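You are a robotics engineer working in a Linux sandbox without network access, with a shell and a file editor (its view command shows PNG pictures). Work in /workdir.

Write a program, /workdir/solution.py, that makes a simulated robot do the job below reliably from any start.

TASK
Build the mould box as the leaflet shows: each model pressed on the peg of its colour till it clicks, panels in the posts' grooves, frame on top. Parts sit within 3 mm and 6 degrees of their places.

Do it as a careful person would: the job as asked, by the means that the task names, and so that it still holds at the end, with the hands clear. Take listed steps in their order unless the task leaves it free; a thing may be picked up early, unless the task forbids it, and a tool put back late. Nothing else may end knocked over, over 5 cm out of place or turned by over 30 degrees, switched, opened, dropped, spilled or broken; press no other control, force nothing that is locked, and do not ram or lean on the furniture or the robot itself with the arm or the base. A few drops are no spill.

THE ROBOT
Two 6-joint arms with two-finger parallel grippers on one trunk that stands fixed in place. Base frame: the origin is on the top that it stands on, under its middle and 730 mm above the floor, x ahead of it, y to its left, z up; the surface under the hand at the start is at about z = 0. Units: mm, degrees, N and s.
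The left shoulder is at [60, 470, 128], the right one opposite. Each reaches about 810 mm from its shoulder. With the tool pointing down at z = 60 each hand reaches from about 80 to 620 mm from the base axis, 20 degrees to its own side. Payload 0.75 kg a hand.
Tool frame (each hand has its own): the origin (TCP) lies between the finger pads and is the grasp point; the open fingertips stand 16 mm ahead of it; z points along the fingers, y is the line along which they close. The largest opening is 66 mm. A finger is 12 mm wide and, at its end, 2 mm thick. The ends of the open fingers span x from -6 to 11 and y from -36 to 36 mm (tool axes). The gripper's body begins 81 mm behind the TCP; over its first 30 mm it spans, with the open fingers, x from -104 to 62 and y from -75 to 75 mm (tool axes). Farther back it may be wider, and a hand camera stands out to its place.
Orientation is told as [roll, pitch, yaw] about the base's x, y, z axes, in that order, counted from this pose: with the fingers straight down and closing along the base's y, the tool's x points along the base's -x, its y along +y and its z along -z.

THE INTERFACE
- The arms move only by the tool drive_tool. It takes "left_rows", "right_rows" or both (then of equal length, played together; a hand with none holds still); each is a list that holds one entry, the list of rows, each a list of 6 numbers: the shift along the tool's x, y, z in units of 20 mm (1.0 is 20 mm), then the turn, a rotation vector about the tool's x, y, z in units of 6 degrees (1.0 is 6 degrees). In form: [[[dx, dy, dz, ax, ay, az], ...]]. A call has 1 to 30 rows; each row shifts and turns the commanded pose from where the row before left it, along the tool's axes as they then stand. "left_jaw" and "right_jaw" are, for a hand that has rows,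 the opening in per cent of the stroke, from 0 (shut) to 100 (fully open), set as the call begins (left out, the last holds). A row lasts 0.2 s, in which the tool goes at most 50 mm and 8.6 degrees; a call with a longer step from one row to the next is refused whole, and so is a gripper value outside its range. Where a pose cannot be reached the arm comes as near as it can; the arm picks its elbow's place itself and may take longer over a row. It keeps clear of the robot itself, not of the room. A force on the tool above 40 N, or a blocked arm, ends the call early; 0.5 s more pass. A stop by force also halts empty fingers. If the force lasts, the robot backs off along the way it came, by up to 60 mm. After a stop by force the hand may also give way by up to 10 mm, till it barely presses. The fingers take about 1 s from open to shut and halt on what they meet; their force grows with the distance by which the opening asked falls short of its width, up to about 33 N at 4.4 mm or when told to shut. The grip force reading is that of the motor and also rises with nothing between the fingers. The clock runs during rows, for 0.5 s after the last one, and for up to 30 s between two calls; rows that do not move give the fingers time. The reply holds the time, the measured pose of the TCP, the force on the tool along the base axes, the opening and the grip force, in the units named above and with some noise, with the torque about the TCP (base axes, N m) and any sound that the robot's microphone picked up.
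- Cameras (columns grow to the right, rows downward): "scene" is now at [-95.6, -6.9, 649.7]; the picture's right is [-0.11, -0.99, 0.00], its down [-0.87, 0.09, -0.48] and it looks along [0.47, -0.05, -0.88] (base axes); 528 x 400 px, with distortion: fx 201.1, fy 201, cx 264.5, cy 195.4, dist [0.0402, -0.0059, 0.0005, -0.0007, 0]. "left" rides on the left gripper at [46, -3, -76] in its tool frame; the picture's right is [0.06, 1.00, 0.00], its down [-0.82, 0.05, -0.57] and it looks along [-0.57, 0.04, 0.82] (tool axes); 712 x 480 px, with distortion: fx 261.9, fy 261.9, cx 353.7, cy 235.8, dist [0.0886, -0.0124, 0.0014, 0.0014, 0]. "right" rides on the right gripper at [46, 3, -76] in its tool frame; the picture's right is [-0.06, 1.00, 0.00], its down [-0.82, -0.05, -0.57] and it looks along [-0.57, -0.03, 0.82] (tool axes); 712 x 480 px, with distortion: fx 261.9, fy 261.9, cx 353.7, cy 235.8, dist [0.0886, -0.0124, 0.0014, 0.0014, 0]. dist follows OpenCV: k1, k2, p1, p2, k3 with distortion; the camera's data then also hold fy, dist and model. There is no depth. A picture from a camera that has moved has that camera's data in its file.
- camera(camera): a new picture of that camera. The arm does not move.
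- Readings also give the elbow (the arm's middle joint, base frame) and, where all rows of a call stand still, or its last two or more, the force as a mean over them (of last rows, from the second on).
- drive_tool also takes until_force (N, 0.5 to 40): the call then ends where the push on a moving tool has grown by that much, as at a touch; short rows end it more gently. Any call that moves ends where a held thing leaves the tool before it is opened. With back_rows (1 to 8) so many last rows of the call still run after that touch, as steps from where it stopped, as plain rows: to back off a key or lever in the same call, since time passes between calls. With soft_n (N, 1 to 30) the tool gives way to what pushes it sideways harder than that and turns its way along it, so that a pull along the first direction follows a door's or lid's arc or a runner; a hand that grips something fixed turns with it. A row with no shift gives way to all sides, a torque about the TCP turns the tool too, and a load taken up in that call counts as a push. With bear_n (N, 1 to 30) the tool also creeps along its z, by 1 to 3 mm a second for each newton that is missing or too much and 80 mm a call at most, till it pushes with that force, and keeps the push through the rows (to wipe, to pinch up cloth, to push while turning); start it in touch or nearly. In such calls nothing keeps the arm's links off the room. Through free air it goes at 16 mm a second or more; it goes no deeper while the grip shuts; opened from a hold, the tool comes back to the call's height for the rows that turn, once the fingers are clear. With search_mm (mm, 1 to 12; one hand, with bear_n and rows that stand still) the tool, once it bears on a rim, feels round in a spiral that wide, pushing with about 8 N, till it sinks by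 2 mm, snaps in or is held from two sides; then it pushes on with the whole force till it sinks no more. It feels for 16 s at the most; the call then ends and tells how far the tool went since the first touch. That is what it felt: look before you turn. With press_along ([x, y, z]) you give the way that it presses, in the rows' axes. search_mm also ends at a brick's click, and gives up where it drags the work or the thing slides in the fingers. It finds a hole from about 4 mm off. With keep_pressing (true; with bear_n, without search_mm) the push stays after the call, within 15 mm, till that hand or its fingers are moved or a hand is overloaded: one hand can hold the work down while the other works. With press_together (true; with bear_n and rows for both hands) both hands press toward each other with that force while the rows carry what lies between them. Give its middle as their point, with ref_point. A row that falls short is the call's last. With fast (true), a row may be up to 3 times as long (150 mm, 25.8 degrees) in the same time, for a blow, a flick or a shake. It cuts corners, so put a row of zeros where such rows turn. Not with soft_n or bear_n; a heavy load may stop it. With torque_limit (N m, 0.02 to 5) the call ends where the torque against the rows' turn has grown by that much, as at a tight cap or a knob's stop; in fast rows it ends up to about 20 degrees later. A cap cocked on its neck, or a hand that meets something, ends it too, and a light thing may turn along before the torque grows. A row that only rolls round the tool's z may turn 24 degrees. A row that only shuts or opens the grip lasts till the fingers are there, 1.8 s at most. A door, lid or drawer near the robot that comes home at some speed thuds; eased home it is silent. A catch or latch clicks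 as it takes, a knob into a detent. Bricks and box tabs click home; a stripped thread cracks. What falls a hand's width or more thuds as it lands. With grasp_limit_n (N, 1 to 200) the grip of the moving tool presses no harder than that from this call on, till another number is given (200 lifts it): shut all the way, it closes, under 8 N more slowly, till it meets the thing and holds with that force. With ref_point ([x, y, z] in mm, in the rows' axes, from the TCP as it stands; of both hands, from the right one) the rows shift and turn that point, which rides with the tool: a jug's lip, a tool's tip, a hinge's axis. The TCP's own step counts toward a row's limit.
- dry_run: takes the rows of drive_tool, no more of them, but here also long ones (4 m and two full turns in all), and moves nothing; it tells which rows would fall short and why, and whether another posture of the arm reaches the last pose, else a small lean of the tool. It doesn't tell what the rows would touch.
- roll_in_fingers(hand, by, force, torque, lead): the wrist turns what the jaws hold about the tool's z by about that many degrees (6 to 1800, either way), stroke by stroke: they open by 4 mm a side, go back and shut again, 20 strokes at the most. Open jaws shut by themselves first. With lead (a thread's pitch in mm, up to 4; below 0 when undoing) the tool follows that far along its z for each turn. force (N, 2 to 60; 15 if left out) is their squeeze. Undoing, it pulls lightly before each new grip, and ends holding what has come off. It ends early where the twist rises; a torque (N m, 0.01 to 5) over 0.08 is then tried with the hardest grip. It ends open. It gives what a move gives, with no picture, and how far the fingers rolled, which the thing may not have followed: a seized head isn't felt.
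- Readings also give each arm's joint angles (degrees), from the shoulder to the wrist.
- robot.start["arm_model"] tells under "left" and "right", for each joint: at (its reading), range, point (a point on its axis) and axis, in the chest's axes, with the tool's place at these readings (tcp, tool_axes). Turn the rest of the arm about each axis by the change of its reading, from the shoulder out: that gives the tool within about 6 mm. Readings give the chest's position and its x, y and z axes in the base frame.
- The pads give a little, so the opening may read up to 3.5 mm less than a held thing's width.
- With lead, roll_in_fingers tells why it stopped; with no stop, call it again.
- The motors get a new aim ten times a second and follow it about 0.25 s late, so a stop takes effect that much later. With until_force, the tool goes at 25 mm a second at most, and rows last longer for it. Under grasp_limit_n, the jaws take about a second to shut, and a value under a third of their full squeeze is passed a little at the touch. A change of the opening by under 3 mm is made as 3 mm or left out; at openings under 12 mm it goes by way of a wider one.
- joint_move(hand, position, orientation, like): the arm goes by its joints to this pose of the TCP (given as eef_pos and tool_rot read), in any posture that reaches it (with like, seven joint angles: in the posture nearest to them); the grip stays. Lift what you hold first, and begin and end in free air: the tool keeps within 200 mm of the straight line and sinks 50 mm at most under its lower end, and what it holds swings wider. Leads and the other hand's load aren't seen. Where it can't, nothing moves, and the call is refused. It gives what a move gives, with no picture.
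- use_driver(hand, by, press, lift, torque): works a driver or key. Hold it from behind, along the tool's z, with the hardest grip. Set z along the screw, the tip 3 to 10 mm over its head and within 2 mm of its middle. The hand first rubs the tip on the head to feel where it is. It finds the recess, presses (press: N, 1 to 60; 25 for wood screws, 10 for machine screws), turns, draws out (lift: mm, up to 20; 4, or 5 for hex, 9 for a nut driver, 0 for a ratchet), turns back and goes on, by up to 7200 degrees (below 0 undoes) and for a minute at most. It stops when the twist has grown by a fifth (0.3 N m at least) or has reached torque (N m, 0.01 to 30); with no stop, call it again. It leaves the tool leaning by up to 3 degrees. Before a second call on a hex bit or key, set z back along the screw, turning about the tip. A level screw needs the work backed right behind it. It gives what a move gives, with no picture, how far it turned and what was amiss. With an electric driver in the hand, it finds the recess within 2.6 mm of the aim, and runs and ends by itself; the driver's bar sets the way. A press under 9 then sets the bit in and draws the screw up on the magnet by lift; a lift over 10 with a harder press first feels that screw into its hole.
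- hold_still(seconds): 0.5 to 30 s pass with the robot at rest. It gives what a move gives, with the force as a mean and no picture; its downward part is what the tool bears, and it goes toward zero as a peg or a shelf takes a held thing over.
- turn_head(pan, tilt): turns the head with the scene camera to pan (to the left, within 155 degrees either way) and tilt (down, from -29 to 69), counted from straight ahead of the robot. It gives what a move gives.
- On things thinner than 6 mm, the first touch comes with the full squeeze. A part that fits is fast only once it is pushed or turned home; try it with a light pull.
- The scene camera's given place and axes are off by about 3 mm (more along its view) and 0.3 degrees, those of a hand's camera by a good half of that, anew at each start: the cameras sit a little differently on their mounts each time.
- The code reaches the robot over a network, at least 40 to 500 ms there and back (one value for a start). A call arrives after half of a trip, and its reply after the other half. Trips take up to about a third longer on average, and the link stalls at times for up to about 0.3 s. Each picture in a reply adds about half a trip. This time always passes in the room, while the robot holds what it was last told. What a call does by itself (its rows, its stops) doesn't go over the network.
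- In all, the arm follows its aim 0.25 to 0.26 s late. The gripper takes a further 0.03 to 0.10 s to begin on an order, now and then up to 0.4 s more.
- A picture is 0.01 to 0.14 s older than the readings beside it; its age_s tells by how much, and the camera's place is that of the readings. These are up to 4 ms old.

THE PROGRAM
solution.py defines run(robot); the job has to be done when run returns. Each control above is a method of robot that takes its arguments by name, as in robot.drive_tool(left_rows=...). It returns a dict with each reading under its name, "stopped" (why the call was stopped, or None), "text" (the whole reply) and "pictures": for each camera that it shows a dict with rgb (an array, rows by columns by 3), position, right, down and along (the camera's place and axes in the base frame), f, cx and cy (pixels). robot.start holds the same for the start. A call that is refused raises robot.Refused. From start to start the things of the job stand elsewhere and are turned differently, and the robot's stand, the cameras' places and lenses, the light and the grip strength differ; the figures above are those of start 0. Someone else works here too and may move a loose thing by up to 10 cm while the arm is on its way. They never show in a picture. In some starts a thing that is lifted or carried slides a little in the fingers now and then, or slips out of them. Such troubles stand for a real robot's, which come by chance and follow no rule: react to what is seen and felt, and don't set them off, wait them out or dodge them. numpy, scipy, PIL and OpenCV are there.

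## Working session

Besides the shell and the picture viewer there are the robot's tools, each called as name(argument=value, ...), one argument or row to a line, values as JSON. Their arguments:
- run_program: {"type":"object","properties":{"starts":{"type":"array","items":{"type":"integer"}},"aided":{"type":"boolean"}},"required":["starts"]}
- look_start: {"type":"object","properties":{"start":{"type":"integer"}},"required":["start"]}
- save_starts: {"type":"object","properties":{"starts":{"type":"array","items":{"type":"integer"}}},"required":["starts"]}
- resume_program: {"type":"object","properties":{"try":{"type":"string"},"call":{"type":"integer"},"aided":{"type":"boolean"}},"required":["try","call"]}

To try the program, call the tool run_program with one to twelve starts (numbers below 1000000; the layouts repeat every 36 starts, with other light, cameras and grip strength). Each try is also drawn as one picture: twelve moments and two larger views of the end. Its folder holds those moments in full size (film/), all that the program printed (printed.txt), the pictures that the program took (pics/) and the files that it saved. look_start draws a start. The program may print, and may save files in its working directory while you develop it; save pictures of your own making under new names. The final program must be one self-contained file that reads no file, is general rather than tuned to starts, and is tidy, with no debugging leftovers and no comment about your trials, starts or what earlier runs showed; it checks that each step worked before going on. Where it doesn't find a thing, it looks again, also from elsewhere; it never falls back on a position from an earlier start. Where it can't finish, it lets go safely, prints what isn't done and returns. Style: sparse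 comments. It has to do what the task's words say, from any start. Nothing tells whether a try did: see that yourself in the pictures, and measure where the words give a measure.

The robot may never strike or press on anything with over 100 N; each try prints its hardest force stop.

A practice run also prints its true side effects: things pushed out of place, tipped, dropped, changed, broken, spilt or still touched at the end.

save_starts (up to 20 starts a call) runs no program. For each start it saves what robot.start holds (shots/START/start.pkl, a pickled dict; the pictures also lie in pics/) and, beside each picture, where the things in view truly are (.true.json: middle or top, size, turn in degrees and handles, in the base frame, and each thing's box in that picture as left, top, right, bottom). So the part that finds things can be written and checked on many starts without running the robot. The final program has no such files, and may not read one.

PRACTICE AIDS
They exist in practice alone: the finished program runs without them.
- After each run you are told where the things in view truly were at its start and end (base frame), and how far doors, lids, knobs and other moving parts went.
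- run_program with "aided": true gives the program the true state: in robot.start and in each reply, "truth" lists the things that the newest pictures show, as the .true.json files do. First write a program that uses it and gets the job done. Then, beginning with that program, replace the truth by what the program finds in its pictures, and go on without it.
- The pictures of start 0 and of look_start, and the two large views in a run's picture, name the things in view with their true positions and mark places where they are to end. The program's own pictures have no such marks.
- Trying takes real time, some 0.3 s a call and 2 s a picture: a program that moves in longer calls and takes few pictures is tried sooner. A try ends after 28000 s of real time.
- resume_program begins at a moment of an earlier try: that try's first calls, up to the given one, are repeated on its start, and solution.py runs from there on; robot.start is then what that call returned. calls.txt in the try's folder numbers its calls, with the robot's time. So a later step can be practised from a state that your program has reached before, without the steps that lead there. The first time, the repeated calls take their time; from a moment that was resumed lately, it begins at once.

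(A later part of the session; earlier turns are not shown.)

```bash
cd /workdir && cat src/d_view.py src/e_plan.py
```

```text
# ---------------------------------------------------------------- pictures

OPPONENT = np.array([[0.577, 0.577, 0.577], [0.707, -0.707, 0], [0.408, 0.408, -0.816]], np.float32)
# middle hue, its spread, least saturation
HUES = {"red": (2, 10, 0.4), "orange": (19, 7, 0.52), "yellow": (49, 9, 0.38), "blue": (203, 20, 0.28), "purple": (265, 25, 0.22)}


def camera_pose(picture):
    R = np.c_[picture["right"], picture["down"], picture["along"]]
    return pose(Rotation.from_matrix(R).as_matrix(), picture["position"])


def white_of(picture):
    pixels = cv2.blur(picture["rgb"].astype(np.float32), (5, 5)).reshape(-1, 3)[::7]
    pale = pixels[pixels.min(1) >= 0.75 * pixels.max(1)]
    low, high = np.percentile(pale.sum(1), [70, 92])
    return pale[(pale.sum(1) >= low) & (pale.sum(1) <= high)].mean(0)


def sample(image, pixels):
    return cv2.remap(image, pixels.astype(np.float32), None, cv2.INTER_LINEAR, borderMode=cv2.BORDER_REPLICATE)


class View:
    """One picture, its camera's pose T, and the things known to stand in the way: (owner, shape, pose)."""

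    def __init__(self, picture, T, white):
        self.T, self.blockers, self.least_grey = T, [], 0
        self.f = np.array([picture["f"], picture["fy"]])
        self.c = np.array([picture["cx"], picture["cy"]])
        self.dist = np.array(picture["dist"], float)
        self.load((picture["rgb"] * 160.0 / white).astype(np.float32))

    def load(self, rgb):
        self.raw, self.rgb = rgb, cv2.GaussianBlur(rgb, (0, 0), 0.7)
        self.image = self.rgb @ OPPONENT.T
        self.size = np.array(rgb.shape[1::-1])
        self.grain = 1.0 + 1.6 * np.median(norm(np.diff(self.image, axis=1), axis=2))
        self.ridges = {}

    def coarse(self):
        small = copy.copy(self)
        small.f, small.c = self.f / 4, (self.c - 1.5) / 4
        small.load(cv2.resize(self.rgb, None, fx=0.25, fy=0.25, interpolation=cv2.INTER_AREA))
        return small

    def in_hand(self, tool):
        """The view counted from the tool, with the shade between the fingers lightened."""
        other, back = copy.copy(self), inv(tool)
        other.T, other.blockers = back @ self.T, [(owner, shape, back @ T) for owner, shape, T in self.blockers]
        other.load(np.sqrt(640 * np.maximum(self.raw, 1)))
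        other.least_grey = 1
        return other

    def project(self, points):
        p = (points - self.T[:3, 3]) @ self.T[:3, :3]
        depth = np.maximum(p[..., 2], 1e-3)
        x, y = p[..., 0] / depth, p[..., 1] / depth
        r = np.minimum(x * x + y * y, 4)
        k1, k2, p1, p2, k3 = self.dist
        return np.stack([x * k + 2 * p1 * x * y + p2 * (r + 2 * x * x),
                         y * k + p1 * (r + 2 * y * y) + 2 * p2 * x * y], -1) * self.f + self.c

    def scale(self, point):
        """Millimetres per pixel."""
        return max((point - self.T[:3, 3]) @ self.T[:3, 2], 20.0) / self.f[0]

    def sees(self, points, but=()):
        uv = self.project(points)
        seen = ((uv > 3) & (uv < self.size - 4)).all(1)
        for owner, shape, T in self.blockers:
            if seen.any() and owner not in but:
                back = inv(T)
                seen[seen] = ~shape.hides(apply(back, self.T[:3, 3]), apply(back, points[seen]), 0.6)
        return seen

    def likeness(self, colour):
        hue, saturation, value = cv2.split(cv2.cvtColor(self.rgb / 160, cv2.COLOR_RGB2HSV))
        if colour == "dark":
            return np.clip((0.62 - value) / 0.16, 0, 1) * np.clip((0.34 - saturation) / 0.1, 0, 1)
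        middle, spread, least = HUES[colour]
        near = np.clip(1.7 - abs((hue - middle + 180) % 360 - 180) / spread, 0, 1)
        return near * np.clip((saturation - least) / 0.15 + 0.5, 0, 1) * (value > 0.12)

    def tint(self, colour, points):
        return sample(self.likeness(colour), self.project(points)[None])[0]

    def cover(self, hulls, balls=()):
        """The part of the picture that these convex pieces and balls take up."""
        mask = np.zeros(self.rgb.shape[:2], np.uint8)
        for hull in hulls:
            uv = self.project(hull[(hull - self.T[:3, 3]) @ self.T[:3, 2] > 8])
            if len(uv) > 2:
                cv2.fillConvexPoly(mask, cv2.convexHull(np.clip(uv, -5000, 5000).round().astype(np.int32)), 1)
        for *centre, r in balls:
            uv = np.clip(self.project(np.array(centre)), -5000, 5000)
            cv2.circle(mask, (int(uv[0]), int(uv[1])), int(1.1 * r / self.scale(np.array(centre))), 1, -1)
        return cv2.dilate(mask, np.ones((3, 3), np.uint8), iterations=int(self.f[0] / 120)) > 0

    def spots(self, colour, radius, heights, area, covered):
        """Places (x, y) in the area where a patch of that colour and about that radius stands out, best first."""
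        cell, rim = 3, 30
        x, y = np.meshgrid(np.arange(area[0] - rim, area[1] + rim, cell), np.arange(area[2] - rim, area[3] + rim, cell))
        like = np.pad((self.likeness(colour) * ~covered)[1:-1, 1:-1], 1)
        top = np.mean([sample(like, self.project(np.stack([x, y, np.full(x.shape, z)], -1))) for z in heights], 0)
        score = cv2.GaussianBlur(top, (0, 0), 0.6 * radius / cell) - cv2.GaussianBlur(top, (0, 0), 1.7 * radius / cell)
        width = 2 * int(1.5 * radius / cell) + 1
        peaks = (score >= cv2.dilate(score, np.ones((width, width), np.uint8))) & (score > 0.015)
        peaks &= (x >= area[0]) & (x <= area[1]) & (y >= area[2]) & (y <= area[3])
        return sorted(zip(score[peaks], np.c_[x[peaks], y[peaks]]), key=lambda entry: -entry[0])

    def edges(self, shape, T, but=()):
        """The shape's visible edge points (own frame), with their pixels, normals and lengths in the picture."""
        found = shape.edges(apply(inv(T), self.T[:3, 3]))
        found = found[self.sees(apply(T, found[:, :3]), but)]
        uv = self.project(apply(T, found[:, :3]))
        along = self.project(apply(T, found[:, :3] + 0.1 * found[:, 3:])) - uv
        length = norm(along, axis=1) + 1e-9
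        return found[:, :3], uv, along[:, ::-1] * [1, -1] / length[:, None], np.minimum(10 * length, 12)

    def nearest_edges(self, uv, normal, reach, grey):
        """Distance along each normal to the likeliest edge, and its strength over the grain."""
        t = np.arange(-reach - 1, reach + 1.01, 0.5)
        across = uv[:, None] + normal[:, None] * t[:, None]
        side = (normal[:, ::-1] * [1, -1])[:, None]
        profile = sum(sample(self.image, across + k * side) for k in (-1, 0, 1)) * np.array([max(grey, self.least_grey), 1, 1]) / 3
        slope, t = norm(profile[:, 2:] - profile[:, :-2], axis=2), t[1:-1]
        peak = (slope[:, 1:-1] >= slope[:, :-2]) & (slope[:, 1:-1] > slope[:, 2:])
        capped = np.minimum(slope[:, 1:-1], 4 * self.grain) + 0.15 * slope[:, 1:-1]
        i = np.argmax(capped * peak * np.exp(-0.5 * (t[1:-1] / (0.7 * reach)) ** 2), 1) + 1
        row = np.arange(len(i))
        a, b, c = slope[row, i - 1], slope[row, i], slope[row, i + 1]
        fine = np.clip(0.25 * (c - a) / np.maximum(2 * b - a - c, 1e-6), -0.25, 0.25)
        return t[i] + fine, b * peak[row, i - 1] / self.grain

    def ridge(self, grey):
        """Edge strength for eight directions, for trying many poses at once."""
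        if grey not in self.ridges:
            image = self.image * np.array([max(grey, self.least_grey), 1, 1], np.float32)
            gx, gy = (cv2.Sobel(image, -1, i, 1 - i) / 8 for i in (1, 0))
            xx, xy, yy = (gx * gx).sum(2), (gx * gy).sum(2), (gy * gy).sum(2)
            maps = []
            for a in np.arange(8) * np.pi / 8:
                aligned = (xx - yy) * np.cos(2 * a) + 2 * xy * np.sin(2 * a)
                maps.append(cv2.GaussianBlur(aligned / (xx + yy + 2 * self.grain ** 2), (0, 0), 0.7))
            self.ridges[grey] = np.array(maps, np.float32)
        return self.ridges[grey]

    def support(self, shape, uv, normal):
        way = np.round(np.arctan2(normal[:, 1], normal[:, 0]) * 8 / np.pi).astype(int) % 8
        at = np.clip(np.round(uv).astype(int), 0, self.size - 1)
        return self.ridge(shape.grey)[way, at[..., 1], at[..., 0]]


class Fit:
    """A pose, the share of the expected edges that the pictures show there, and their length in pixels."""

    def __init__(self, T, share=0.0, length=0.0, spread=None):
        self.T, self.share, self.length, self.spread = T, share, length, spread
        self.evidence = (share - 0.3) * length


def best_of(fits):
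    return max(fits, key=lambda found: found.evidence if found.length else -np.inf, default=Fit(np.eye(4)))


def fit(views, shape, T, slack, but=(), prior=None, reaches=(4, 2.5, 1.5, 1.5)):
    """Lays the shape's edges on the pictures'. slack: the spread of the pose about prior, per world axis."""
    prior, weight = T if prior is None else prior, 1 / np.array(slack, float) ** 2
    for reach in reaches:
        terms = []
        for view in views:
            points, uv, normal, length = view.edges(shape, T, but)
            if len(points):
                miss, strength = view.nearest_edges(uv, normal, reach, shape.grey)
                world = apply(T, points)
                moves = [np.tile(e, (len(world), 1)) for e in np.eye(3)]
                moves += [np.cross(np.radians(e), world - T[:3, 3]) for e in np.eye(3)]
                J = [((view.project(world + 0.01 * m) - uv) * normal).sum(1) * 100 for m in moves]
                terms.append(np.c_[np.array(J).T, miss, strength, length])
        if sum(map(len, terms)) < 8:
            return Fit(T)
        terms = np.vstack(terms)
        J, (miss, strength, length) = terms[:, :6], terms[:, 6:].T
        trust = np.clip((strength - 0.7) / 2.5, 0, 1) * length / (4 + length.sum() / 400)
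        d, back = np.zeros(6), change(T, prior)
        for width in reach * np.array([0.7, 0.45, 0.3, 0.25, 0.25]):
            w = trust / (1 + ((miss - J @ d) / width) ** 2)
            spread = inv(J.T @ (J * w[:, None]) + np.diag(weight))
            d = spread @ (J.T @ (w * miss) + weight * back)
        T = nudge(T, d)
        met = np.clip(strength - 0.6, 0, 1) * np.exp(-((miss - J @ d) / 0.9) ** 2)
    return Fit(T, met @ length / length.sum(), length.sum(), spread)


def search(view, shape, poses, span, but=(), axes=(0, 1)):
    """Slides each of the poses along the two axes by up to span; returns the best place of each, best first."""
    step = 1.4 * view.scale(poses[0][:3, 3])
    steps = np.arange(-int(span / step), int(span / step) + 1) * step
    grid = np.array(list(itertools.product(steps, steps))) @ np.eye(3)[list(axes)]
    ranked = []
    for T in poses:
        points, uv, normal, length = view.edges(shape, T, but)
        if len(points) >= 12:
            skip = int(2 * len(points) / min(length.sum(), 400)) + 1
            pixels = view.project(apply(T, points[::skip]) + grid[:, None])
            score = view.support(shape, pixels, normal[::skip]) @ length[::skip] * skip
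            ranked.append((score.max(), shift(*grid[score.argmax()]) @ T))
    return [T for _, T in sorted(ranked, key=lambda entry: -entry[0])]


def refit_held(view, shape, local, prior, slack, but, far):
    """The part's pose in the fingers, and whether it has left its prior, as it fits clearly better swung or slid."""
    stayed, fits, ranked = fit([view], shape, local, slack, but, prior), [], []
    slides = np.array([(x, 0, z) for x in np.arange(-far, far + 0.1, 0.6) for z in np.arange(-9, 13, 1.5)])
    for angle in range(-48, 49, 4):
        T = about(np.array([PAD_MIDDLE, 0, 10]), ry(angle)) @ local
        points, _, normal, length = (column[::2] for column in view.edges(shape, T, but))
        tried = slides[norm(slides, axis=1) < (far + 5 if abs(angle) < 10 else 3)]
        if len(points) >= 8:
            score = view.support(shape, view.project(apply(T, points) + tried[:, None]), normal) @ length / length.sum()
            score -= 0.004 * norm(tried, axis=1)
            ranked.append((score.max(), shift(*tried[score.argmax()]) @ T))
    for _, T in sorted(ranked, key=lambda entry: -entry[0])[:4]:
        fits.append(fit([view], shape, T, (1.5, 1, 1.5, 1, 2, 1), but, reaches=(3, 2, 1.5)))

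    def worth(found):
        gone = norm(apply(found.T, shape.corners) - apply(stayed.T, shape.corners), axis=1).mean()
        return found.share - (found is not stayed) * (0.05 + 0.012 * min(gone, 10))

    found = max([stayed] + fits, key=worth)
    return found, found is not stayed


def track(view, shape, poses, span, slack, but=(), axes=(0, 1)):
    """The best fit near any of the poses; a thing that is large in the picture is first sought in a coarse copy."""
    large = shape.radius > 90 * view.scale(apply(poses[0], shape.middle))
    first, fits = view.coarse() if large else view, []
    for prior in search(first, shape, poses, span, but, axes)[:3]:
        T = fit([first], shape, prior, slack, but).T if large else prior
        fits.append(fit([view], shape, T, slack, but, prior))
    return best_of(fits)


# ---------------------------------------------------------------- planning

RELAY = 4.0  # the cost of setting a part down, or passing it to the other hand, on the way
BACKED = shift(z=-32)  # where the hand stands for its last look before a grip
RANDOM = np.random.default_rng(0)
MID_AIR = np.array([pose(R, RANDOM.uniform((230, -110, 190), (370, 110, 280)))
                    for R in Rotation.from_quat(RANDOM.normal(size=(3000, 4))).as_matrix()])


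class Trouble(Exception):
    """A step didn't come out as it should."""


class Bulk:
    def __init__(self, pieces):
        T = np.array([piece[0] for piece in pieces])
        self.axes, self.centre = T[:, :3, :3], T[:, :3, 3]
        self.half, self.round = np.array([piece[1] for piece in pieces]), np.array([piece[2] for piece in pieces])
        self.extent = np.einsum("kij,kj->ki", abs(self.axes), self.half + self.round[:, None] * [1, 1, 0])

    def gap(self, centres, radii):
        """The least distance from each set of balls, as far as it is under 40 mm."""
        low, high = centres.min((0, 1)) - radii.max() - 40, centres.max((0, 1)) + radii.max() + 40
        k = ((self.centre + self.extent > low) & (self.centre - self.extent < high)).all(1)
        if not k.any():
            return np.full(len(centres), 40.0)
        out = abs((centres.reshape(-1, 3) - self.centre[k, None]) @ self.axes[k]) - self.half[k, None]
        side = np.hypot(np.maximum(out[..., 0], 0), np.maximum(out[..., 1], 0)) - self.round[k, None]
        side += np.minimum(out[..., :2].max(-1), 0)
        d = np.hypot(np.maximum(side, 0), np.maximum(out[..., 2], 0)) + np.minimum(np.maximum(side, out[..., 2]), 0)
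        return np.minimum((d.min(0).reshape(centres.shape[:2]) - radii).min(1), 40)


def line(sign, A, B):
    """Joint angles along the straight way from A to B."""
    d = change(A, B)
    n = int(max(norm(d[:3]) / 8, norm(d[3:]) / 3)) + 1
    return inverse(sign, np.array([nudge(A, d * t) for t in np.linspace(0, 1, n + 1)]))


def lifted(T, heights):
    raised = np.repeat(T[None], len(heights), 0)
    raised[:, 2, 3] += heights
    return raised


def hand_at(T, opening):
    balls = hand_balls(opening)
    return np.c_[apply(T, balls[:, :3]), balls[:, 3]]


def limb_at(sign, q, opening):
    return np.vstack([np.c_[arm_balls(sign, q)], hand_at(forward(sign, q), opening)])


def gap_between(balls, others):
    return (cdist(balls[:, :3], others[:, :3]) - balls[:, 3:] - others[:, 3]).min()


class Space:
    """The room that one arm has among the given bulk."""

    def __init__(self, arm, bulk):
        self.sign, self.shunned, self.offsets = arm.sign, arm.shunned, arm.offsets
        self.round_hand, self.round_arm, self.keep_out = Bulk(bulk + PLINTHS), Bulk(bulk), Bulk(KEEP_OUT)

    def room(self, q, opening, load=None):
        """Per posture, the gap to the nearest thing and the gap to the table."""
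        balls = hand_balls(opening) if load is None else np.vstack([hand_balls(opening), load])
        T = forward(self.sign, q)
        hand, (arm, radii) = apply(T, balls[:, :3]), arm_balls(self.sign, q)
        own = norm(apply(T, BODY[::2, :3])[:, :, None] - arm[:, None, :5], axis=-1) - radii[:5] - BODY[::2, 3:]
        gaps = [self.round_hand.gap(hand, balls[:, 3]), self.round_arm.gap(arm[:, 1:], radii[1:]), own.min((1, 2))]
        return np.min(gaps + [self.allowance(q, opening) + 9], 0), (hand[..., 2] - balls[:, 3]).min(1)

    def allowance(self, q, opening):
        """Per posture, about how far the hand is from where the robot refuses to take it."""
        balls = hand_balls(opening)
        return self.keep_out.gap(apply(forward(self.sign, q - self.offsets), balls[:, :3]), balls[:, 3])

    def spare(self, q):
        """Degrees to the nearest joint limit or shunned posture."""
        return np.min([within_limits(q)] + [norm((q - other) * [1, 1, 1, 0.4, 0.6, 0.3], axis=-1) - 15 for other in self.shunned], 0)

    def rate(self, T, opening, lift, need=1.0):
        """Per tool pose, the cost of working there and leaving it; infinite where that can't be done."""
        ways = [shift(z=height) @ T for height in np.linspace(0, lift, 4)] + [T @ BACKED]
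        q = inverse(self.sign, np.stack(ways, 1))
        spare, cost = self.spare(q).min(1), np.full(len(T), np.inf)
        good = (spare > 0) & (T[:, 2, 2] < -0.45) & (abs(T[:, 2, 1]) < 0.3)
        if good.any():
            gap, height = (value.reshape(-1, 5).min(1) for value in self.room(q[good].reshape(-1, 6), opening))
            lean, roll = np.degrees(np.arccos(np.minimum(-T[good, 2, 2], 1))), np.degrees(np.arcsin(T[good, 2, 1]))
            sums = (lean / 50) ** 2 + (roll / 12) ** 2 + 3 * np.maximum(0, 1 - (gap - need) / 12) ** 2
            sums += np.maximum(0, 1 - spare[good] / 12) ** 2 + (np.maximum(0, 62 - q[good, 0, 2]) / 20) ** 2
            sums += 5 * np.maximum(0, 1 - self.allowance(q[good, 0], opening) / 12) ** 2
            cost[good] = np.where((gap > need) & (height > 0.3), sums, np.inf)
        return cost

    def awkwardness(self, T):
        """Per tool pose in mid air, the cost of the posture; and the postures there and backed off."""
        q = inverse(self.sign, np.stack([T, T @ BACKED], 1))
        spare = self.spare(q).min(1)
        cost = 3 * np.maximum(0, 1 - spare / 30) ** 2 + (1 + T[:, 2, 2]) ** 2 / 2 + (q[:, 0, 3] / 150) ** 2
        return np.where(spare > 6, cost, np.inf), q

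    def above(self, T, opening):
        """The pose straight over T from which to travel."""
        column = lifted(T, np.linspace(0, np.clip(185 - T[2, 3], 0, 150), 12))
        q = inverse(self.sign, column)
        gap = self.room(q, opening)[0]
        good = (within_limits(q) > -2) & (gap >= min(gap[0], 10) - 3)
        good[0] = True
        return column[len(good) - 1 if good.all() else good.argmin() - 1]

    def route(self, a, b, opening, load):
        """Postures to pass, from a to b, that keep the arm and its load clear."""
        at_ends = np.minimum(*self.room(np.array([a, b]), opening, load)) - 2
        ends = forward(self.sign, np.array([a, b]))[:, :3, 3]
        weight, scatter = np.array([1, 1, 1, 0.4, 0.4, 0.3]), np.array([6, 12, 16, 15, 15, 40])

        def free(p, q, margin):
            path = np.linspace(p, q, int((abs(q - p) * weight).max() / 2) + 3)
            away = norm(forward(self.sign, path)[:, None, :3, 3] - ends, axis=-1)
            return (np.minimum(*self.room(path, opening, load)) >= np.minimum(margin, (at_ends + away / 5).min(1))).all()

        for margin in (24, 14):
            if free(a, b, margin):
                return [a, b]
            for spread in np.linspace(0.25, 1.5, 80):
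                shares = [0.5] if RANDOM.random() < 0.5 else [0.1, 0.9]
                step = spread * ([0, -14, 0, 0, 0, 0] + RANDOM.normal(size=(len(shares), 6)) * scatter)
                stops = [a, *np.clip(a + np.outer(shares, b - a) + step, *LIMITS.T), b]
                if all(free(p, q, margin) for p, q in zip(stops, stops[1:])):
                    return stops
        # else grow paths from both ends till two of them meet
        trees = [[[a]], [[b]]]
        for k in range(900):
            own, other, margin = trees[k % 2], trees[1 - k % 2], 14 if k < 500 else 7
            path = own[int(len(own) * RANDOM.random() ** 2)]
            q = np.clip(path[-1] + RANDOM.uniform(0.2, 1.6) * RANDOM.normal(size=6) * scatter, *LIMITS.T)
            if free(path[-1], q, margin):
                own.append(path + [q])
                for rest in sorted(other, key=lambda rest: norm((rest[-1] - q) * weight))[:2]:
                    if free(q, rest[-1], margin):
                        return (own[-1] + rest[::-1])[::-1 if k % 2 else 1]
        raise Trouble("no free way for the arm")

    def viewpoints(self, target, distance, leans=(0, 20, 35), need=15):
        """Tool poses that show the target above the fingers, with their costs and postures."""
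        poses = np.array([shift(*target) @ rz(way) @ ry(lean) @ rz(yaw - way) @ DOWN @ shift(-8, 0, -distance)
                          for lean in leans for way in range(0, 360 if lean else 1, 45) for yaw in range(0, 360, 30)])
        q = inverse(self.sign, poses)
        keep = self.spare(q) > 4
        if keep.any():
            keep[keep] = np.minimum(*self.room(q[keep], 66)) > need
        return poses[keep], q[keep]


class Carry:
    """One move of a part by one arm: the grip (in the part's own frame), where the part goes, and who takes it there."""

    def __init__(self, cost, sign=0, grip=None, hold=None, goal=None, seat=None, onward=None):
        self.cost, self.sign, self.grip, self.hold = cost, sign, grip, hold
        self.goal, self.seat, self.onward = goal, seat, onward


class Planner:
    """Finds how to bring a part to one of its seats, by way of the table or of the other hand if need be.

    Its tables tell, per arm and grip, the cost of having the part somewhere and the tool's pose there."""

    def __init__(self, kind, spaces, grips):
        self.kind, self.spaces, self.grips = kind, spaces, grips
        self.holds = kind.same[None] @ np.array([grip.T for grip in grips])[:, None]
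        self.own_cost = np.array([grip.cost for grip in grips]) / 2

    def table(self, T, lift, wanted=True):
        tools = T @ self.holds
        costs = np.full((2, *tools.shape[:2]), np.inf)
        for space, cost, rows in zip(self.spaces, costs, np.broadcast_to(wanted, costs.shape[:2])):
            for opening in {grip.opening for grip in self.grips}:
                some = rows & [grip.opening == opening for grip in self.grips]
                cost[some] = space.rate(tools[some].reshape(-1, 4, 4), opening, lift).reshape(-1, tools.shape[1])
        return costs.min(2) + self.own_cost, tools[np.arange(len(tools)), costs.argmin(2)]

    def holding(self, sign, T):
        """The table for a part at T that this arm holds by the last of the grips."""
        costs = np.full((2, len(self.holds)), np.inf)
        costs[[space.sign for space in self.spaces].index(sign), -1] = 0
        return costs, np.array([T @ self.holds[:, 0]] * 2)

    def meeting(self, giver, taker):
        """The cost of the best place in mid air for the part to change hands, and that place."""
        sides = [(space, carry.grip.opening, *space.awkwardness(MID_AIR @ carry.hold))
                 for carry in (giver, taker) for space in self.spaces if space.sign == carry.sign]
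        costs = sides[0][2] + sides[1][2]
        for k in np.argsort(costs)[:min(np.isfinite(costs).sum(), 25)]:
            room = min(np.min(space.room(q[k], opening)) for space, opening, _, q in sides)
            gap = min(gap_between(*(limb_at(space.sign, q[k, 0] - told * space.offsets, opening) for space, opening, _, q in sides))
                      for told in (0, 1))
            if room > 22 and gap > 12:
                return costs[k], MID_AIR[k]
        return np.inf, None

    def handover(self, T, source, end, best):
        """A carry that ends in the other hand, if there is a better one than best."""
        pairs, start = [], source[0] - self.own_cost
        end = np.minimum(end, end.min() + RELAY + self.own_cost)
        for a, b in ((0, 1), (1, 0)):
            for g, k in itertools.product(np.argsort(start[a])[:20], np.argsort(end[b])[:12]):
                if RELAY + start[a, g] + end[b, k] < best.cost:
                    giver = Carry(RELAY + start[a, g], self.spaces[a].sign, self.grips[g], inv(T) @ source[1][a, g])
                    for hold in self.holds[k]:
                        gap = gap_between(hand_at(giver.hold, giver.grip.opening), hand_at(hold, self.grips[k].opening))
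                        cost = end[b, k] + 3 * max(0, 1 - (gap - 12) / 24) ** 2
                        pairs += [(giver, Carry(cost, self.spaces[b].sign, self.grips[k], hold))] * int(gap > 12)
        for giver, taker in sorted(pairs, key=lambda pair: pair[0].cost + pair[1].cost)[:40]:
            if giver.cost + taker.cost + 0.8 < best.cost:
                cost, goal = self.meeting(giver, taker)
                if giver.cost + taker.cost + cost < best.cost:
                    best = Carry(giver.cost + taker.cost + cost, giver.sign, giver.grip, giver.hold, goal, onward=taker)
        return best

    def plan(self, T, source, seats, spots, regrip):
        """source: the table for taking hold; seats: the free ones by number; spots: places on the table with penalties."""
        def carry(table, extra, seat=None):
            costs = source[0] + table[0] + extra
            at = np.unravel_index(costs.argmin(), costs.shape)
            hold = inv(T) @ source[1][at]
            return Carry(costs[at], self.spaces[at[0]].sign, self.grips[at[1]], hold, table[1][at] @ inv(hold), seat)

        ends = {number: self.table(seat, self.kind.entry + 22) for number, seat in seats.items()}
        best = min((carry(table, 4 * RELAY * regrip, number) for number, table in ends.items()), key=lambda found: found.cost)
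        start, end = source[0], np.min([costs for costs, _ in ends.values()], 0)
        if self.kind in (LONG, SHORT):
            return self.handover(T, source, end, best)
        wanted, idle = (start < start.min() + 2.5) | (end < end.min() + 2.5), 0
        for penalty, spot in spots:
            if not RELAY + penalty + start.min() + end.min() < best.cost - 0.3 or idle > 40 and best.cost < 2.5 * RELAY:
                break
            there = self.table(spot, 40, wanted)
            found = carry(there, RELAY + penalty + min((there[0] + end).min(), end.min() + 2 * RELAY))
            best, idle = (found, 0) if found.cost < best.cost - 0.1 else (best, idle + 1)
        return best
```

```bash
cd /workdir && cat src/f_arm.py src/g_job.py
```

```text
# ---------------------------------------------------------------- the arms

PLAY = np.array([0.09, 1.08, 0.39, 0.11, 0.08, 0.07])  # degrees that a joint trails its command
SCATTER = np.array([0.07, 0.2, 0.16, 0.15, 0.13, 0.2])  # how far it ends from where it is sent
# degrees that a joint sags, per metre of lever of the elbow, the wrist, the TCP and a point beside it
SAG = np.array([[0, 0, 0, 0], [0.37, 1.83, 0.8, 0], [0, 1.46, 0.17, 0], [0, 0, 2.7, -0.7], [0, 0, 1.66, -0.43], [0, 0, 1.58, -1.58]])
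STIFFNESS = np.array([43, 255, 230, 78, 37, 10])  # N m per radian
ROW = np.array([20, 20, 20, 6, 6, 6])


class Dropped(Trouble):
    """The part is no longer between the fingers."""

    def __init__(self, arm):
        super().__init__(f"the {arm.held.kind.name} slipped out of the fingers")
        self.arm = arm


class Unreachable(Trouble):
    """The arm can't take a posture, which plans shun from then on."""

    def __init__(self, arm, q):
        super().__init__(f"the {arm.side} arm can't get there")
        arm.shunned.append(q)


def eased(count):
    t = np.linspace(0, 1, count + 1)[1:]
    return 0.35 * t + 0.65 * t * t * (3 - 2 * t)


class Arm:
    """One arm. Its joints read with offsets and trail their commands; q and T are its true posture and tool pose."""

    def __init__(self, robot, side):
        self.robot, self.side, self.sign = robot, side, 1 if side == "right" else -1
        self.offsets, self.bias, self.play = np.zeros(6), np.zeros(6), PLAY.copy()
        self.doubt = np.array([np.diag([0.004 + 0.03 * p * p, 0.02 * p * p]) for p in PLAY])
        self.held, self.opening, self.parked, self.calibrated = None, 66, False, False
        self.clicked, self.shunned = False, []
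        self.take(robot.start)
        facing = (inv(self.T) @ camera_pose(robot.start["pictures"][side]))[:3, :3]
        self.mount = self.nominal_mount = pose(facing, (46.5, 2.8 * self.sign, -76))
        self.anchor()

    @property
    def q(self):
        return self.reading + self.offsets

    @property
    def T(self):
        return forward(self.sign, self.q)

    @property
    def span(self):
        """The fingers' opening, to the nearest millimetre."""
        return round(max(self.width, 0))

    def take(self, reply):
        """Merges the told pose and the told joint angles into one reading."""
        R = Rotation.from_euler("xyz", reply[self.side + "_tool_rot"], degrees=True).as_matrix()
        self.told = pose(R, reply[self.side + "_eef_pos"]) @ DOWN
        q = np.delete(reply[self.side + "_joint angles"], 2)
        J, weight = jacobian(self.sign, q, self.told[:3, 3]), np.repeat([0.15, 0.2], 3)
        miss = change(forward(self.sign, q), self.told)
        self.reading = q + np.linalg.solve(J.T @ (J * weight[:, None]) + np.eye(6), J.T @ (weight * miss))
        self.force = np.array(reply.get(self.side + "_mean force", reply[self.side + "_force"]))
        self.width = reply[self.side + "_grip_width"]
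        self.clicked |= any(sound in str(reply.get("heard")) for sound in ("snap", "click"))

    def anchor(self):
        """Sets the robot's command to where the tool is, so that it is known."""
        turned = Rotation.from_matrix((self.told @ DOWN)[:3, :3]).as_euler("xyz", degrees=True)
        reply = self.robot.joint_move(hand=self.side, position=self.told[:3, 3].tolist(), orientation=turned.tolist())
        self.command = inverse(self.sign, self.told)
        self.take(reply)

    def drive(self, commands, opening=None):
        rows, at = [], forward(self.sign, self.command)
        for command in commands:
            step = untwist(inv(at) @ forward(self.sign, command))
            count = int(max(norm(step[:3]) / 48, norm(step[3:]) / 8.4)) + 1
            for between in np.linspace(self.command, command, count + 1)[1:]:
                rows.append((untwist(inv(at) @ forward(self.sign, between)) / ROW).round(7).tolist())
                at = forward(self.sign, between)
            self.command = command
        self.opening = self.opening if opening is None else opening
        jaw = {} if opening is None else {self.side + "_jaw": float(opening / 0.66)}
        for first in range(0, len(rows), 30):
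            reply = self.robot.drive_tool(**{self.side + "_rows": [rows[first:first + 30]]}, **jaw)
            self.take(reply)
            jaw = {}
            trace(self, reply, len(rows))  # DBG
            if reply["stopped"]:
                self.command = inverse(self.sign, self.told)
            elif "out of reach" in reply["text"]:
                self.anchor()
                raise Unreachable(self, commands[-1] + self.offsets)
            if self.held and (self.width < 0.4 * self.held.gripped or "left the tool" in str(reply["stopped"])):
                raise Dropped(self)
            if reply["stopped"]:
                raise Trouble(f"the {self.side} arm was stopped: {reply['stopped']}")

    def holding(self, q):
        """The command that keeps a posture, in the middle of each joint's play."""
        _, _, elbow, _, wrist, tool = links(self.sign, q)
        levers = [np.degrees(jacobian(self.sign, q, T[:3, 3])[2]) / 1000 for T in (elbow, wrist, tool, tool @ shift(100))]
        return q - self.offsets + self.bias + (SAG.T * levers).sum(0)

    def send(self, postures, opening=None, free=True, bend=0.0):
        """Passes through the postures with each joint led by its play, and takes the lead back at the end."""
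        commands, way, steps = [], np.zeros(6), np.diff([self.q, *postures], axis=0)
        if within_limits(np.array(postures)).min() < min(within_limits(self.q), -6) - 0.5:
            raise Unreachable(self, postures[-1])
        for posture, step in zip(postures, steps):
            way = np.where(abs(step) > 2e-3, np.sign(step), way)
            commands.append(self.holding(posture) + way * self.play + bend)
        last = commands[-1]
        self.drive(commands + [last, last, last - way * self.play], opening)
        lags(self, last - self.reading, way, steps, free, posture)  # DBG
        if free:
            self.learn(posture - self.q, way, steps)

    def learn(self, short, way, steps):
        """Corrects each joint's sag and play by how far it fell short."""
        gone = abs(steps.sum(0))
        for j in np.flatnonzero(way):
            doubt = self.doubt[j] + np.diag([1, 0.25]) * (0.1 + PLAY[j]) ** 2 * (0.002 + min(norm(gone), 60) / 3000)
            H = np.array([1, way[j]])
            gain = doubt @ H / (H @ doubt @ H + (0.08 + SCATTER[j]) ** 2 + (0.06 * steps[-1, j]) ** 2)
            self.doubt[j] = doubt - np.outer(gain, H @ doubt)
            self.bias[j], self.play[j] = np.array([self.bias[j], self.play[j]]) + gain * np.clip(short[j], -0.6, 0.6)
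        self.play = np.clip(self.play, 0.3 * PLAY, 2 * PLAY)

    def jaws(self, opening):
        self.drive([self.command], opening)

    def follow(self, legs, opening=None):
        """Goes along each leg (postures), slowing at the corners."""
        postures = []
        for leg in legs:
            leg = np.vstack([np.linspace(a, b, 12, endpoint=False) for a, b in zip(leg, leg[1:])] + [leg[-1]])
            T = forward(self.sign, leg)
            turns = Rotation.from_matrix(T[1:, :3, :3] @ T[:-1, :3, :3].transpose(0, 2, 1)).magnitude()
            effort = np.maximum(norm(np.diff(T[:, :3, 3], axis=0), axis=1) / 30, np.degrees(turns) / 6.2)
            effort = np.r_[0, np.cumsum(np.maximum(effort, abs(np.diff(leg, axis=0)).max(1) / 7))]
            if effort[-1] > 0.05:
                postures += list(np.array([np.interp(eased(int(effort[-1]) + 2) * effort[-1], effort, joint) for joint in leg.T]).T)
        self.send(postures or [self.q], opening)

    def bend(self, point, force):
        """How far each joint's spring has to be wound for a point of the tool to exert the force."""
        return np.degrees(np.degrees(force @ jacobian(self.sign, self.q, apply(self.T, point))[:3]) / 1000 / STIFFNESS)

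    def glide(self, goals, point, pace=7, free=True, push=(0, 0, 0)):
        """Takes a point of the tool in straight lines through the places that the goals give it."""
        at, postures = shift(*point), []
        levers = norm(jacobian(self.sign, self.q, apply(self.T, point))[:3], axis=0)
        stops = [T @ at for T in [self.T, *goals]]
        for start, end in zip(stops, stops[1:]):
            whole = change(start, end)
            swept = levers @ abs(inverse(self.sign, end @ inv(at)) - inverse(self.sign, start @ inv(at)))
            shares = eased(int(max(norm(whole[:3]) / pace, norm(whole[3:]) / 3, swept / 5 / pace)) + 1)
            postures += [inverse(self.sign, nudge(start, whole * t) @ inv(at)) for t in shares]
        self.send(postures, free=free, bend=self.bend(point, np.array(push)))

    def settle(self, goal, point, weight, tolerance):
        """Brings a point of the tool close to where the goal has it, sparing joints whose help isn't worth their play.

        weight: what a millimetre along, and a degree round, each of the world's axes counts for."""
        at, weight = shift(*point), np.array(weight)
        for _ in range(4):
            miss = change(self.T @ at, goal @ at) * weight
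            if norm(miss) < tolerance:
                break
            if norm(miss) > 5:
                self.glide([goal], point)
                continue
            J, options = jacobian(self.sign, self.q, apply(self.T, point)) * weight[:, None], []
            for used in itertools.product((1, 0), repeat=6):
                A = J * used
                step, risk = np.linalg.solve(A.T @ A + 1e-3 * np.eye(6), A.T @ miss), SCATTER * norm(A, axis=0)
                options.append((norm(miss - A @ step) ** 2 + risk @ risk + 0.02 * step @ step, step))
            step = min(options, key=lambda option: option[0])[1]
            if not step.any():
                break
            self.send([self.q + step])

    def bear(self, point, force, sideways=(0, 0)):
        self.glide([shift(z=-0.5) @ self.T], point, free=False, push=(*sideways, -force))

    def relax(self):
        self.send([self.q], free=False)


def calibration(arm, sightings, marks):
    """Joint offsets, the camera's seat and the marks' places that best explain what the hand's camera saw."""

    def unpack(x):
        places = {mark: nudge(T, np.r_[d[:3], 0, 0, d[3]]) for (mark, T), d in zip(marks.items(), x[12:].reshape(-1, 4))}
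        return x[:6], arm.nominal_mount @ twist(x[6:12]), places

    def misses(x):
        offsets, mount, places = unpack(x)
        return np.concatenate([weight @ change(forward(arm.sign, reading + offsets) @ mount @ seen, places[mark])
                               for mark, reading, seen, weight in sightings] + [x / spread])

    spread = np.r_[2, 2, 2, 3, 3, 4, 1.5, 1.5, 2.2, 0.3, 0.3, 0.3, np.tile([4, 4, 0.4, 1.5], len(marks))]
    solved = least_squares(misses, np.zeros(len(spread)), x_scale=spread, loss="soft_l1", f_scale=2, max_nfev=40)
    return *unpack(solved.x), norm(solved.fun[:6 * len(sightings)].reshape(-1, 6), axis=1)


# ---------------------------------------------------------------- knowing where things are

AREA = (-50, 570, -500, 455)
FAIR = 0.42  # the least share of a shape's edges that a picture has to show
QUARTERS = rz([0, 90, 180, 270])
RESTING = (15, 15, 1.2, 0.6, 0.6, 15)
UNCALIBRATED = (20, 20, 15, 4, 4, 6)
OWN_BULK = [corners_of(piece) for piece in PLINTHS + MAST]


class Lost(Trouble):
    """A thing isn't where it was last seen."""


class Thing:
    """A thing on the table, or on its holder: the base, the slotted block or an arm."""

    def __init__(self, kind, T, holder=None):
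        self.kind, self.seat, self.studied, self.share, self.votes = kind, None, False, 1.0, np.zeros(4)
        self.grip, self.gripped, self.taken, self.regrip, self.doubted, self.setbacks = None, 0.0, None, False, False, 0
        self.put(T, holder)

    def put(self, T, holder=None):
        self.holder, self.local = holder, T if holder is None else inv(holder.T) @ T

    @property
    def T(self):
        return self.local if self.holder is None else self.holder.T @ self.local

    @property
    def middle(self):
        return apply(self.T, self.kind.shape.middle)


def aligned(kind, T, like):
    """Of the poses that look the same as T, the one nearest to like."""
    poses = T @ (kind.same if len(kind.shape.lines) else rz(np.arange(360)))
    return poses[np.einsum("kij,ij,i->k", poses[:, :3, :3], like[:3, :3], [1, 1, 20]).argmax()]


class Table:
    """The things on the table, as far as the cameras have shown them."""

    def __init__(self, robot):
        self.robot, self.things, self.phantoms, self.unsure = robot, [], [], True
        self.whites = {name: white_of(picture) for name, picture in robot.start["pictures"].items()}
        self.arms = [Arm(robot, "right"), Arm(robot, "left")]

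    def of_kind(self, kind):
        return [thing for thing in self.things if thing.kind is kind]

    def the(self, kind):
        if not self.of_kind(kind):
            raise Lost(f"no {kind.name} is in sight")
        return self.of_kind(kind)[0]

    @property
    def base(self):
        return self.the(BASE)

    def missing(self):
        return [kind for kind in [BASE, RACK] + ORDER if len(self.of_kind(kind)) < max(len(kind.seats), 1)]

    def other(self, arm):
        return self.arms[arm is self.arms[0]]

    def assembly(self, thing):
        """The shape of the thing with all that sits on it, and those things."""
        riders = [other for other in self.things if other.holder is thing]
        if not riders:
            return thing.kind.shape, [thing]
        return Group([(thing.kind.shape, np.eye(4))] + [(other.kind.shape, other.local) for other in riders]), [thing] + riders

    def picture(self, camera):
        return self.robot.camera(camera=camera)["pictures"][camera]

    def furnish(self, view, arms):
        view.blockers = [(arm, finger_shape(arm.width), arm.T) for arm in arms]
        view.blockers += [(thing, thing.kind.shape, thing.T) for thing in self.things]
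        return view

    def overview(self):
        picture = self.picture("scene")
        return self.furnish(View(picture, camera_pose(picture), self.whites["scene"]), self.arms)

    def look(self, arm):
        picture = self.picture(arm.side)
        return self.furnish(View(picture, arm.T @ arm.mount, self.whites[arm.side]), [arm])

    def covered(self, view, but):
        """What of the picture is taken up by the robot and by other known things."""
        hulls = [apply(T, hull) for owner, shape, T in view.blockers if owner not in but for hull in shape.hulls]
        balls = []
        for arm in self.arms:
            balls += [*np.c_[arm_balls(arm.sign, arm.q)], *np.c_[apply(arm.T, BODY[:, :3]), BODY[:, 3]]]
        ahead = [ball for ball in balls if (ball[:3] - view.T[:3, 3]) @ view.T[:3, 2] > 2.5 * ball[3] + 40]
        return view.cover(hulls + OWN_BULK, ahead)

    def candidates(self, view, kind, but, area=AREA):
        """Where the kind's colour shows, best first; it counts for less at the table's rim, where other things lie."""
        spots = view.spots(*kind.patch, area, self.covered(view, but))
        return sorted(((score / (1 + (x > 520 or y > 400)), np.array([x, y])) for score, (x, y) in spots), key=lambda spot: -spot[0])

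    def locate(self, view, thing, place, rests, slack=RESTING):
        """The best fit of the thing lying about that place, turned any way."""
        shape, but = self.assembly(thing)
        size = norm(thing.kind.shape.high[:2]) if thing.kind in (BASE, RACK, FRAME, LONG, SHORT) else 18
        step = np.clip(170 * view.scale(np.r_[place, 20]) / size, 4, 12)
        poses = [shift(*place) @ rz(a) @ rest for rest in rests for a in np.arange(0, 360, step)]
        found = track(view, shape, poses, 6 + 0.3 * thing.kind.patch[1], slack, but)
        twins = [about(apply(found.T, shape.middle), rz(a)) @ found.T for a in (90, 180, 270)]
        found = best_of([found] + [track(view, shape, [T], 3, slack, but) for T in twins if found.length])
        if thing.kind is BASE:
            red, yellow = (view.tint(c, apply(found.T, [(x, y, 2) for x in (-38, 38) for y in (-6, 6)])) for c in ("red", "yellow"))
            if (red - yellow) @ [1, 1, -1, -1] < 0:
                found.T = found.T @ rz(180)
        return found

    def seek(self, view, thing, span=9, slack=RESTING):
        """The thing in a hand's picture: where it was, or else anywhere near."""
        (shape, but), kind, found = self.assembly(thing), thing.kind, Fit(thing.T)
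        if thing.studied:
            poses = [about(thing.middle, rz(a)) @ thing.T for a in (0, -3, 3, -6, 6)]
            found = track(view, shape, poses, span, slack, but)
        x, y, _ = thing.middle
        for rests in (kind.rests[:1], kind.rests[1:]):
            if found.share < kind.sure and rests and thing.holder is None:
                area = max(x - 140, AREA[0]), min(x + 140, AREA[1]), max(y - 140, AREA[2]), min(y + 140, AREA[3])
                places = [place for score, place in self.candidates(view, kind, but, area)[:3] if score > 0.06]
                if kind is POST:
                    others = [other.middle[:2] for other in self.of_kind(POST) if other is not thing]
                    places = [place for place in places if all(norm(place - other) > 20 for other in others)]
                    places = sorted(places, key=lambda place: norm(place - (x, y)))[:2]
                found = best_of([found] + [self.locate(view, thing, place, rests, slack) for place in places])
        show(view, kind.name, shape, found, but)  # DBG
        if found.share < FAIR:
            raise Lost(f"the {kind.name} isn't where it was")
        found.T = aligned(kind, found.T, thing.T)
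        return found

    def weigh_grooves(self, view, post, T):
        """Adds this view's word on which way the post's grooves face; tells whether that has turned it."""
        post.votes += [fit([view], POST.shape, T @ quarter, (1, 1, 1, 0.6, 0.6, 2), [post], reaches=(2.5, 1.5, 1.5)).evidence
                       for quarter in QUARTERS]
        note("votes", post.votes - post.votes.max())  # DBG
        best = post.votes.argmax()
        post.local, post.votes = post.local @ QUARTERS[best], np.roll(post.votes, -best)
        return best != 0

    def sight(self, view, thing):
        """Brings the thing's pose up to date; tells how far off that was."""
        holder, before = thing.holder, thing.T
        if holder:
            self.sight(view, holder)
            before = thing.T
            found = fit([view], thing.kind.shape, before, (1.5, 1.5, 0.7, 1, 1, 1), [thing])
            show(view, thing.kind.name, thing.kind.shape, found, [thing])  # DBG
            thing.put(found.T if found.share > FAIR else before, holder)
        else:
            found = self.seek(view, thing)
            thing.put(found.T)
        if thing.kind is POST:
            thing.put(min(thing.T @ QUARTERS, key=lambda T: norm(change(before, T))), holder)
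            thing.votes *= norm(change(before, thing.T)) < 10
            self.weigh_grooves(view, thing, thing.T)
        thing.studied, thing.share = True, found.share
        return change(before, thing.T)

    def survey_large(self, view, kind):
        known = self.of_kind(kind)
        if known and known[0].holder:
            return
        thing = known[0] if known else Thing(kind, shift(x=-900))
        if not known:
            self.things += [thing] + [Thing(panel, thing.T @ T, thing) for panel, T in SLOTS if kind is RACK]
        shape, but = self.assembly(thing)
        if kind is LEAFLET:
            found = track(view, shape, [shift(480, -40) @ rz(a) for a in range(-9, 10, 3)], 180, RESTING, self.things)
        else:
            places = [place for _, place in self.candidates(view, kind, but)[:3]]
            found = best_of(self.locate(view, thing, place, kind.rests) for place in places)
        show(view, kind.name, shape, found, but)  # DBG
        if found.share < 0.3:
            if not known:
                self.things = [other for other in self.things if other not in but]
        elif not known or norm(change(thing.T, aligned(kind, found.T, thing.T))) > 9:
            thing.put(levelled(found.T, kind.rests[0][2, 3]))
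            thing.studied = True

    def survey_small(self, view, kind, least, loose=()):
        """Adds the likeliest places for parts that are missing, and forgets those of the loose that aren't there."""
        wanted = len(kind.seats) - len(self.of_kind(kind)) + len(loose)
        places = [place for score, place in self.candidates(view, kind, loose)
                  if score > least and all(norm(place - other) > 15 for other in self.phantoms)][:wanted]
        note("spots", kind.name, [(round(float(s), 2), p) for s, p in self.candidates(view, kind, loose)[:wanted + 2]])  # DBG
        for thing in loose:
            near = [place for place in places if norm(place - thing.middle[:2]) < 16]
            if near:
                places = [place for place in places if place is not near[0]]
            else:
                self.things.remove(thing)
        self.things += [Thing(kind, shift(*place) @ kind.rests[0]) for place in places]

    def survey(self):
        view = self.overview()
        for kind in (LEAFLET, BASE, RACK, FRAME):
            self.survey_large(self.furnish(view, self.arms), kind)
        for kind in ORDER[:-1]:
            loose = [thing for thing in self.of_kind(kind) if thing.holder is None]
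            self.survey_small(self.furnish(view, self.arms), kind, 0.07, loose)
        check(self)  # DBG

    def bulk(self, but=None):
        pieces = [piece for thing in self.things if thing is not but for piece in moved(thing.T, thing.kind.bulk)]
        if not self.of_kind(LEAFLET):
            pieces += [box(-100, 600, -500, 500, 0, 80)] + moved(shift(435) @ ry(26.5), [box(0, 200, -300, 400, 0, 310)])
        return MAST + SURROUNDINGS + pieces

    def space(self, arm, but=None, as_is=False):
        """The arm's room, with the other arm parked or else as it is."""
        other = self.other(arm)
        if as_is and not other.parked:
            beside = [drum(r, z - r, z + r, x, y) for x, y, z, r in limb_at(other.sign, other.q, other.span)]
        else:
            beside = [box(190, 410, 385 * arm.sign, 555 * arm.sign, 200, 480)]
        return Space(arm, self.bulk(but or arm.held) + beside)

    def free_spots(self, thing, rests):
        """Places to set the thing down, with a penalty for each."""
        kind = thing.kind
        cells = np.array([(x, y, 20.0) for x in range(90, 480, 40) for y in range(-320, 330, 40)])
        gaps = Bulk(self.bulk(thing) + PLINTHS).gap(cells[:, None], norm(kind.shape.high[None, :2], axis=1))
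        turned = [rz(a) @ rest for rest in rests for a in range(0, 180 if kind is FRAME else 360, 45)]
        aim = (thing.middle[:2] + self.base.middle[:2]) / 2
        spots = [(norm(cell[:2] - aim) / 300 + (40 - gap) / 30 + 0.3 * RANDOM.random(), shift(*cell[:2]) @ rest)
                 for cell, gap in zip(cells, gaps) if gap > 22 for rest in turned + [np.eye(4)] * (kind in MODELS)]
        return sorted(spots, key=lambda spot: spot[0])[:150]
```

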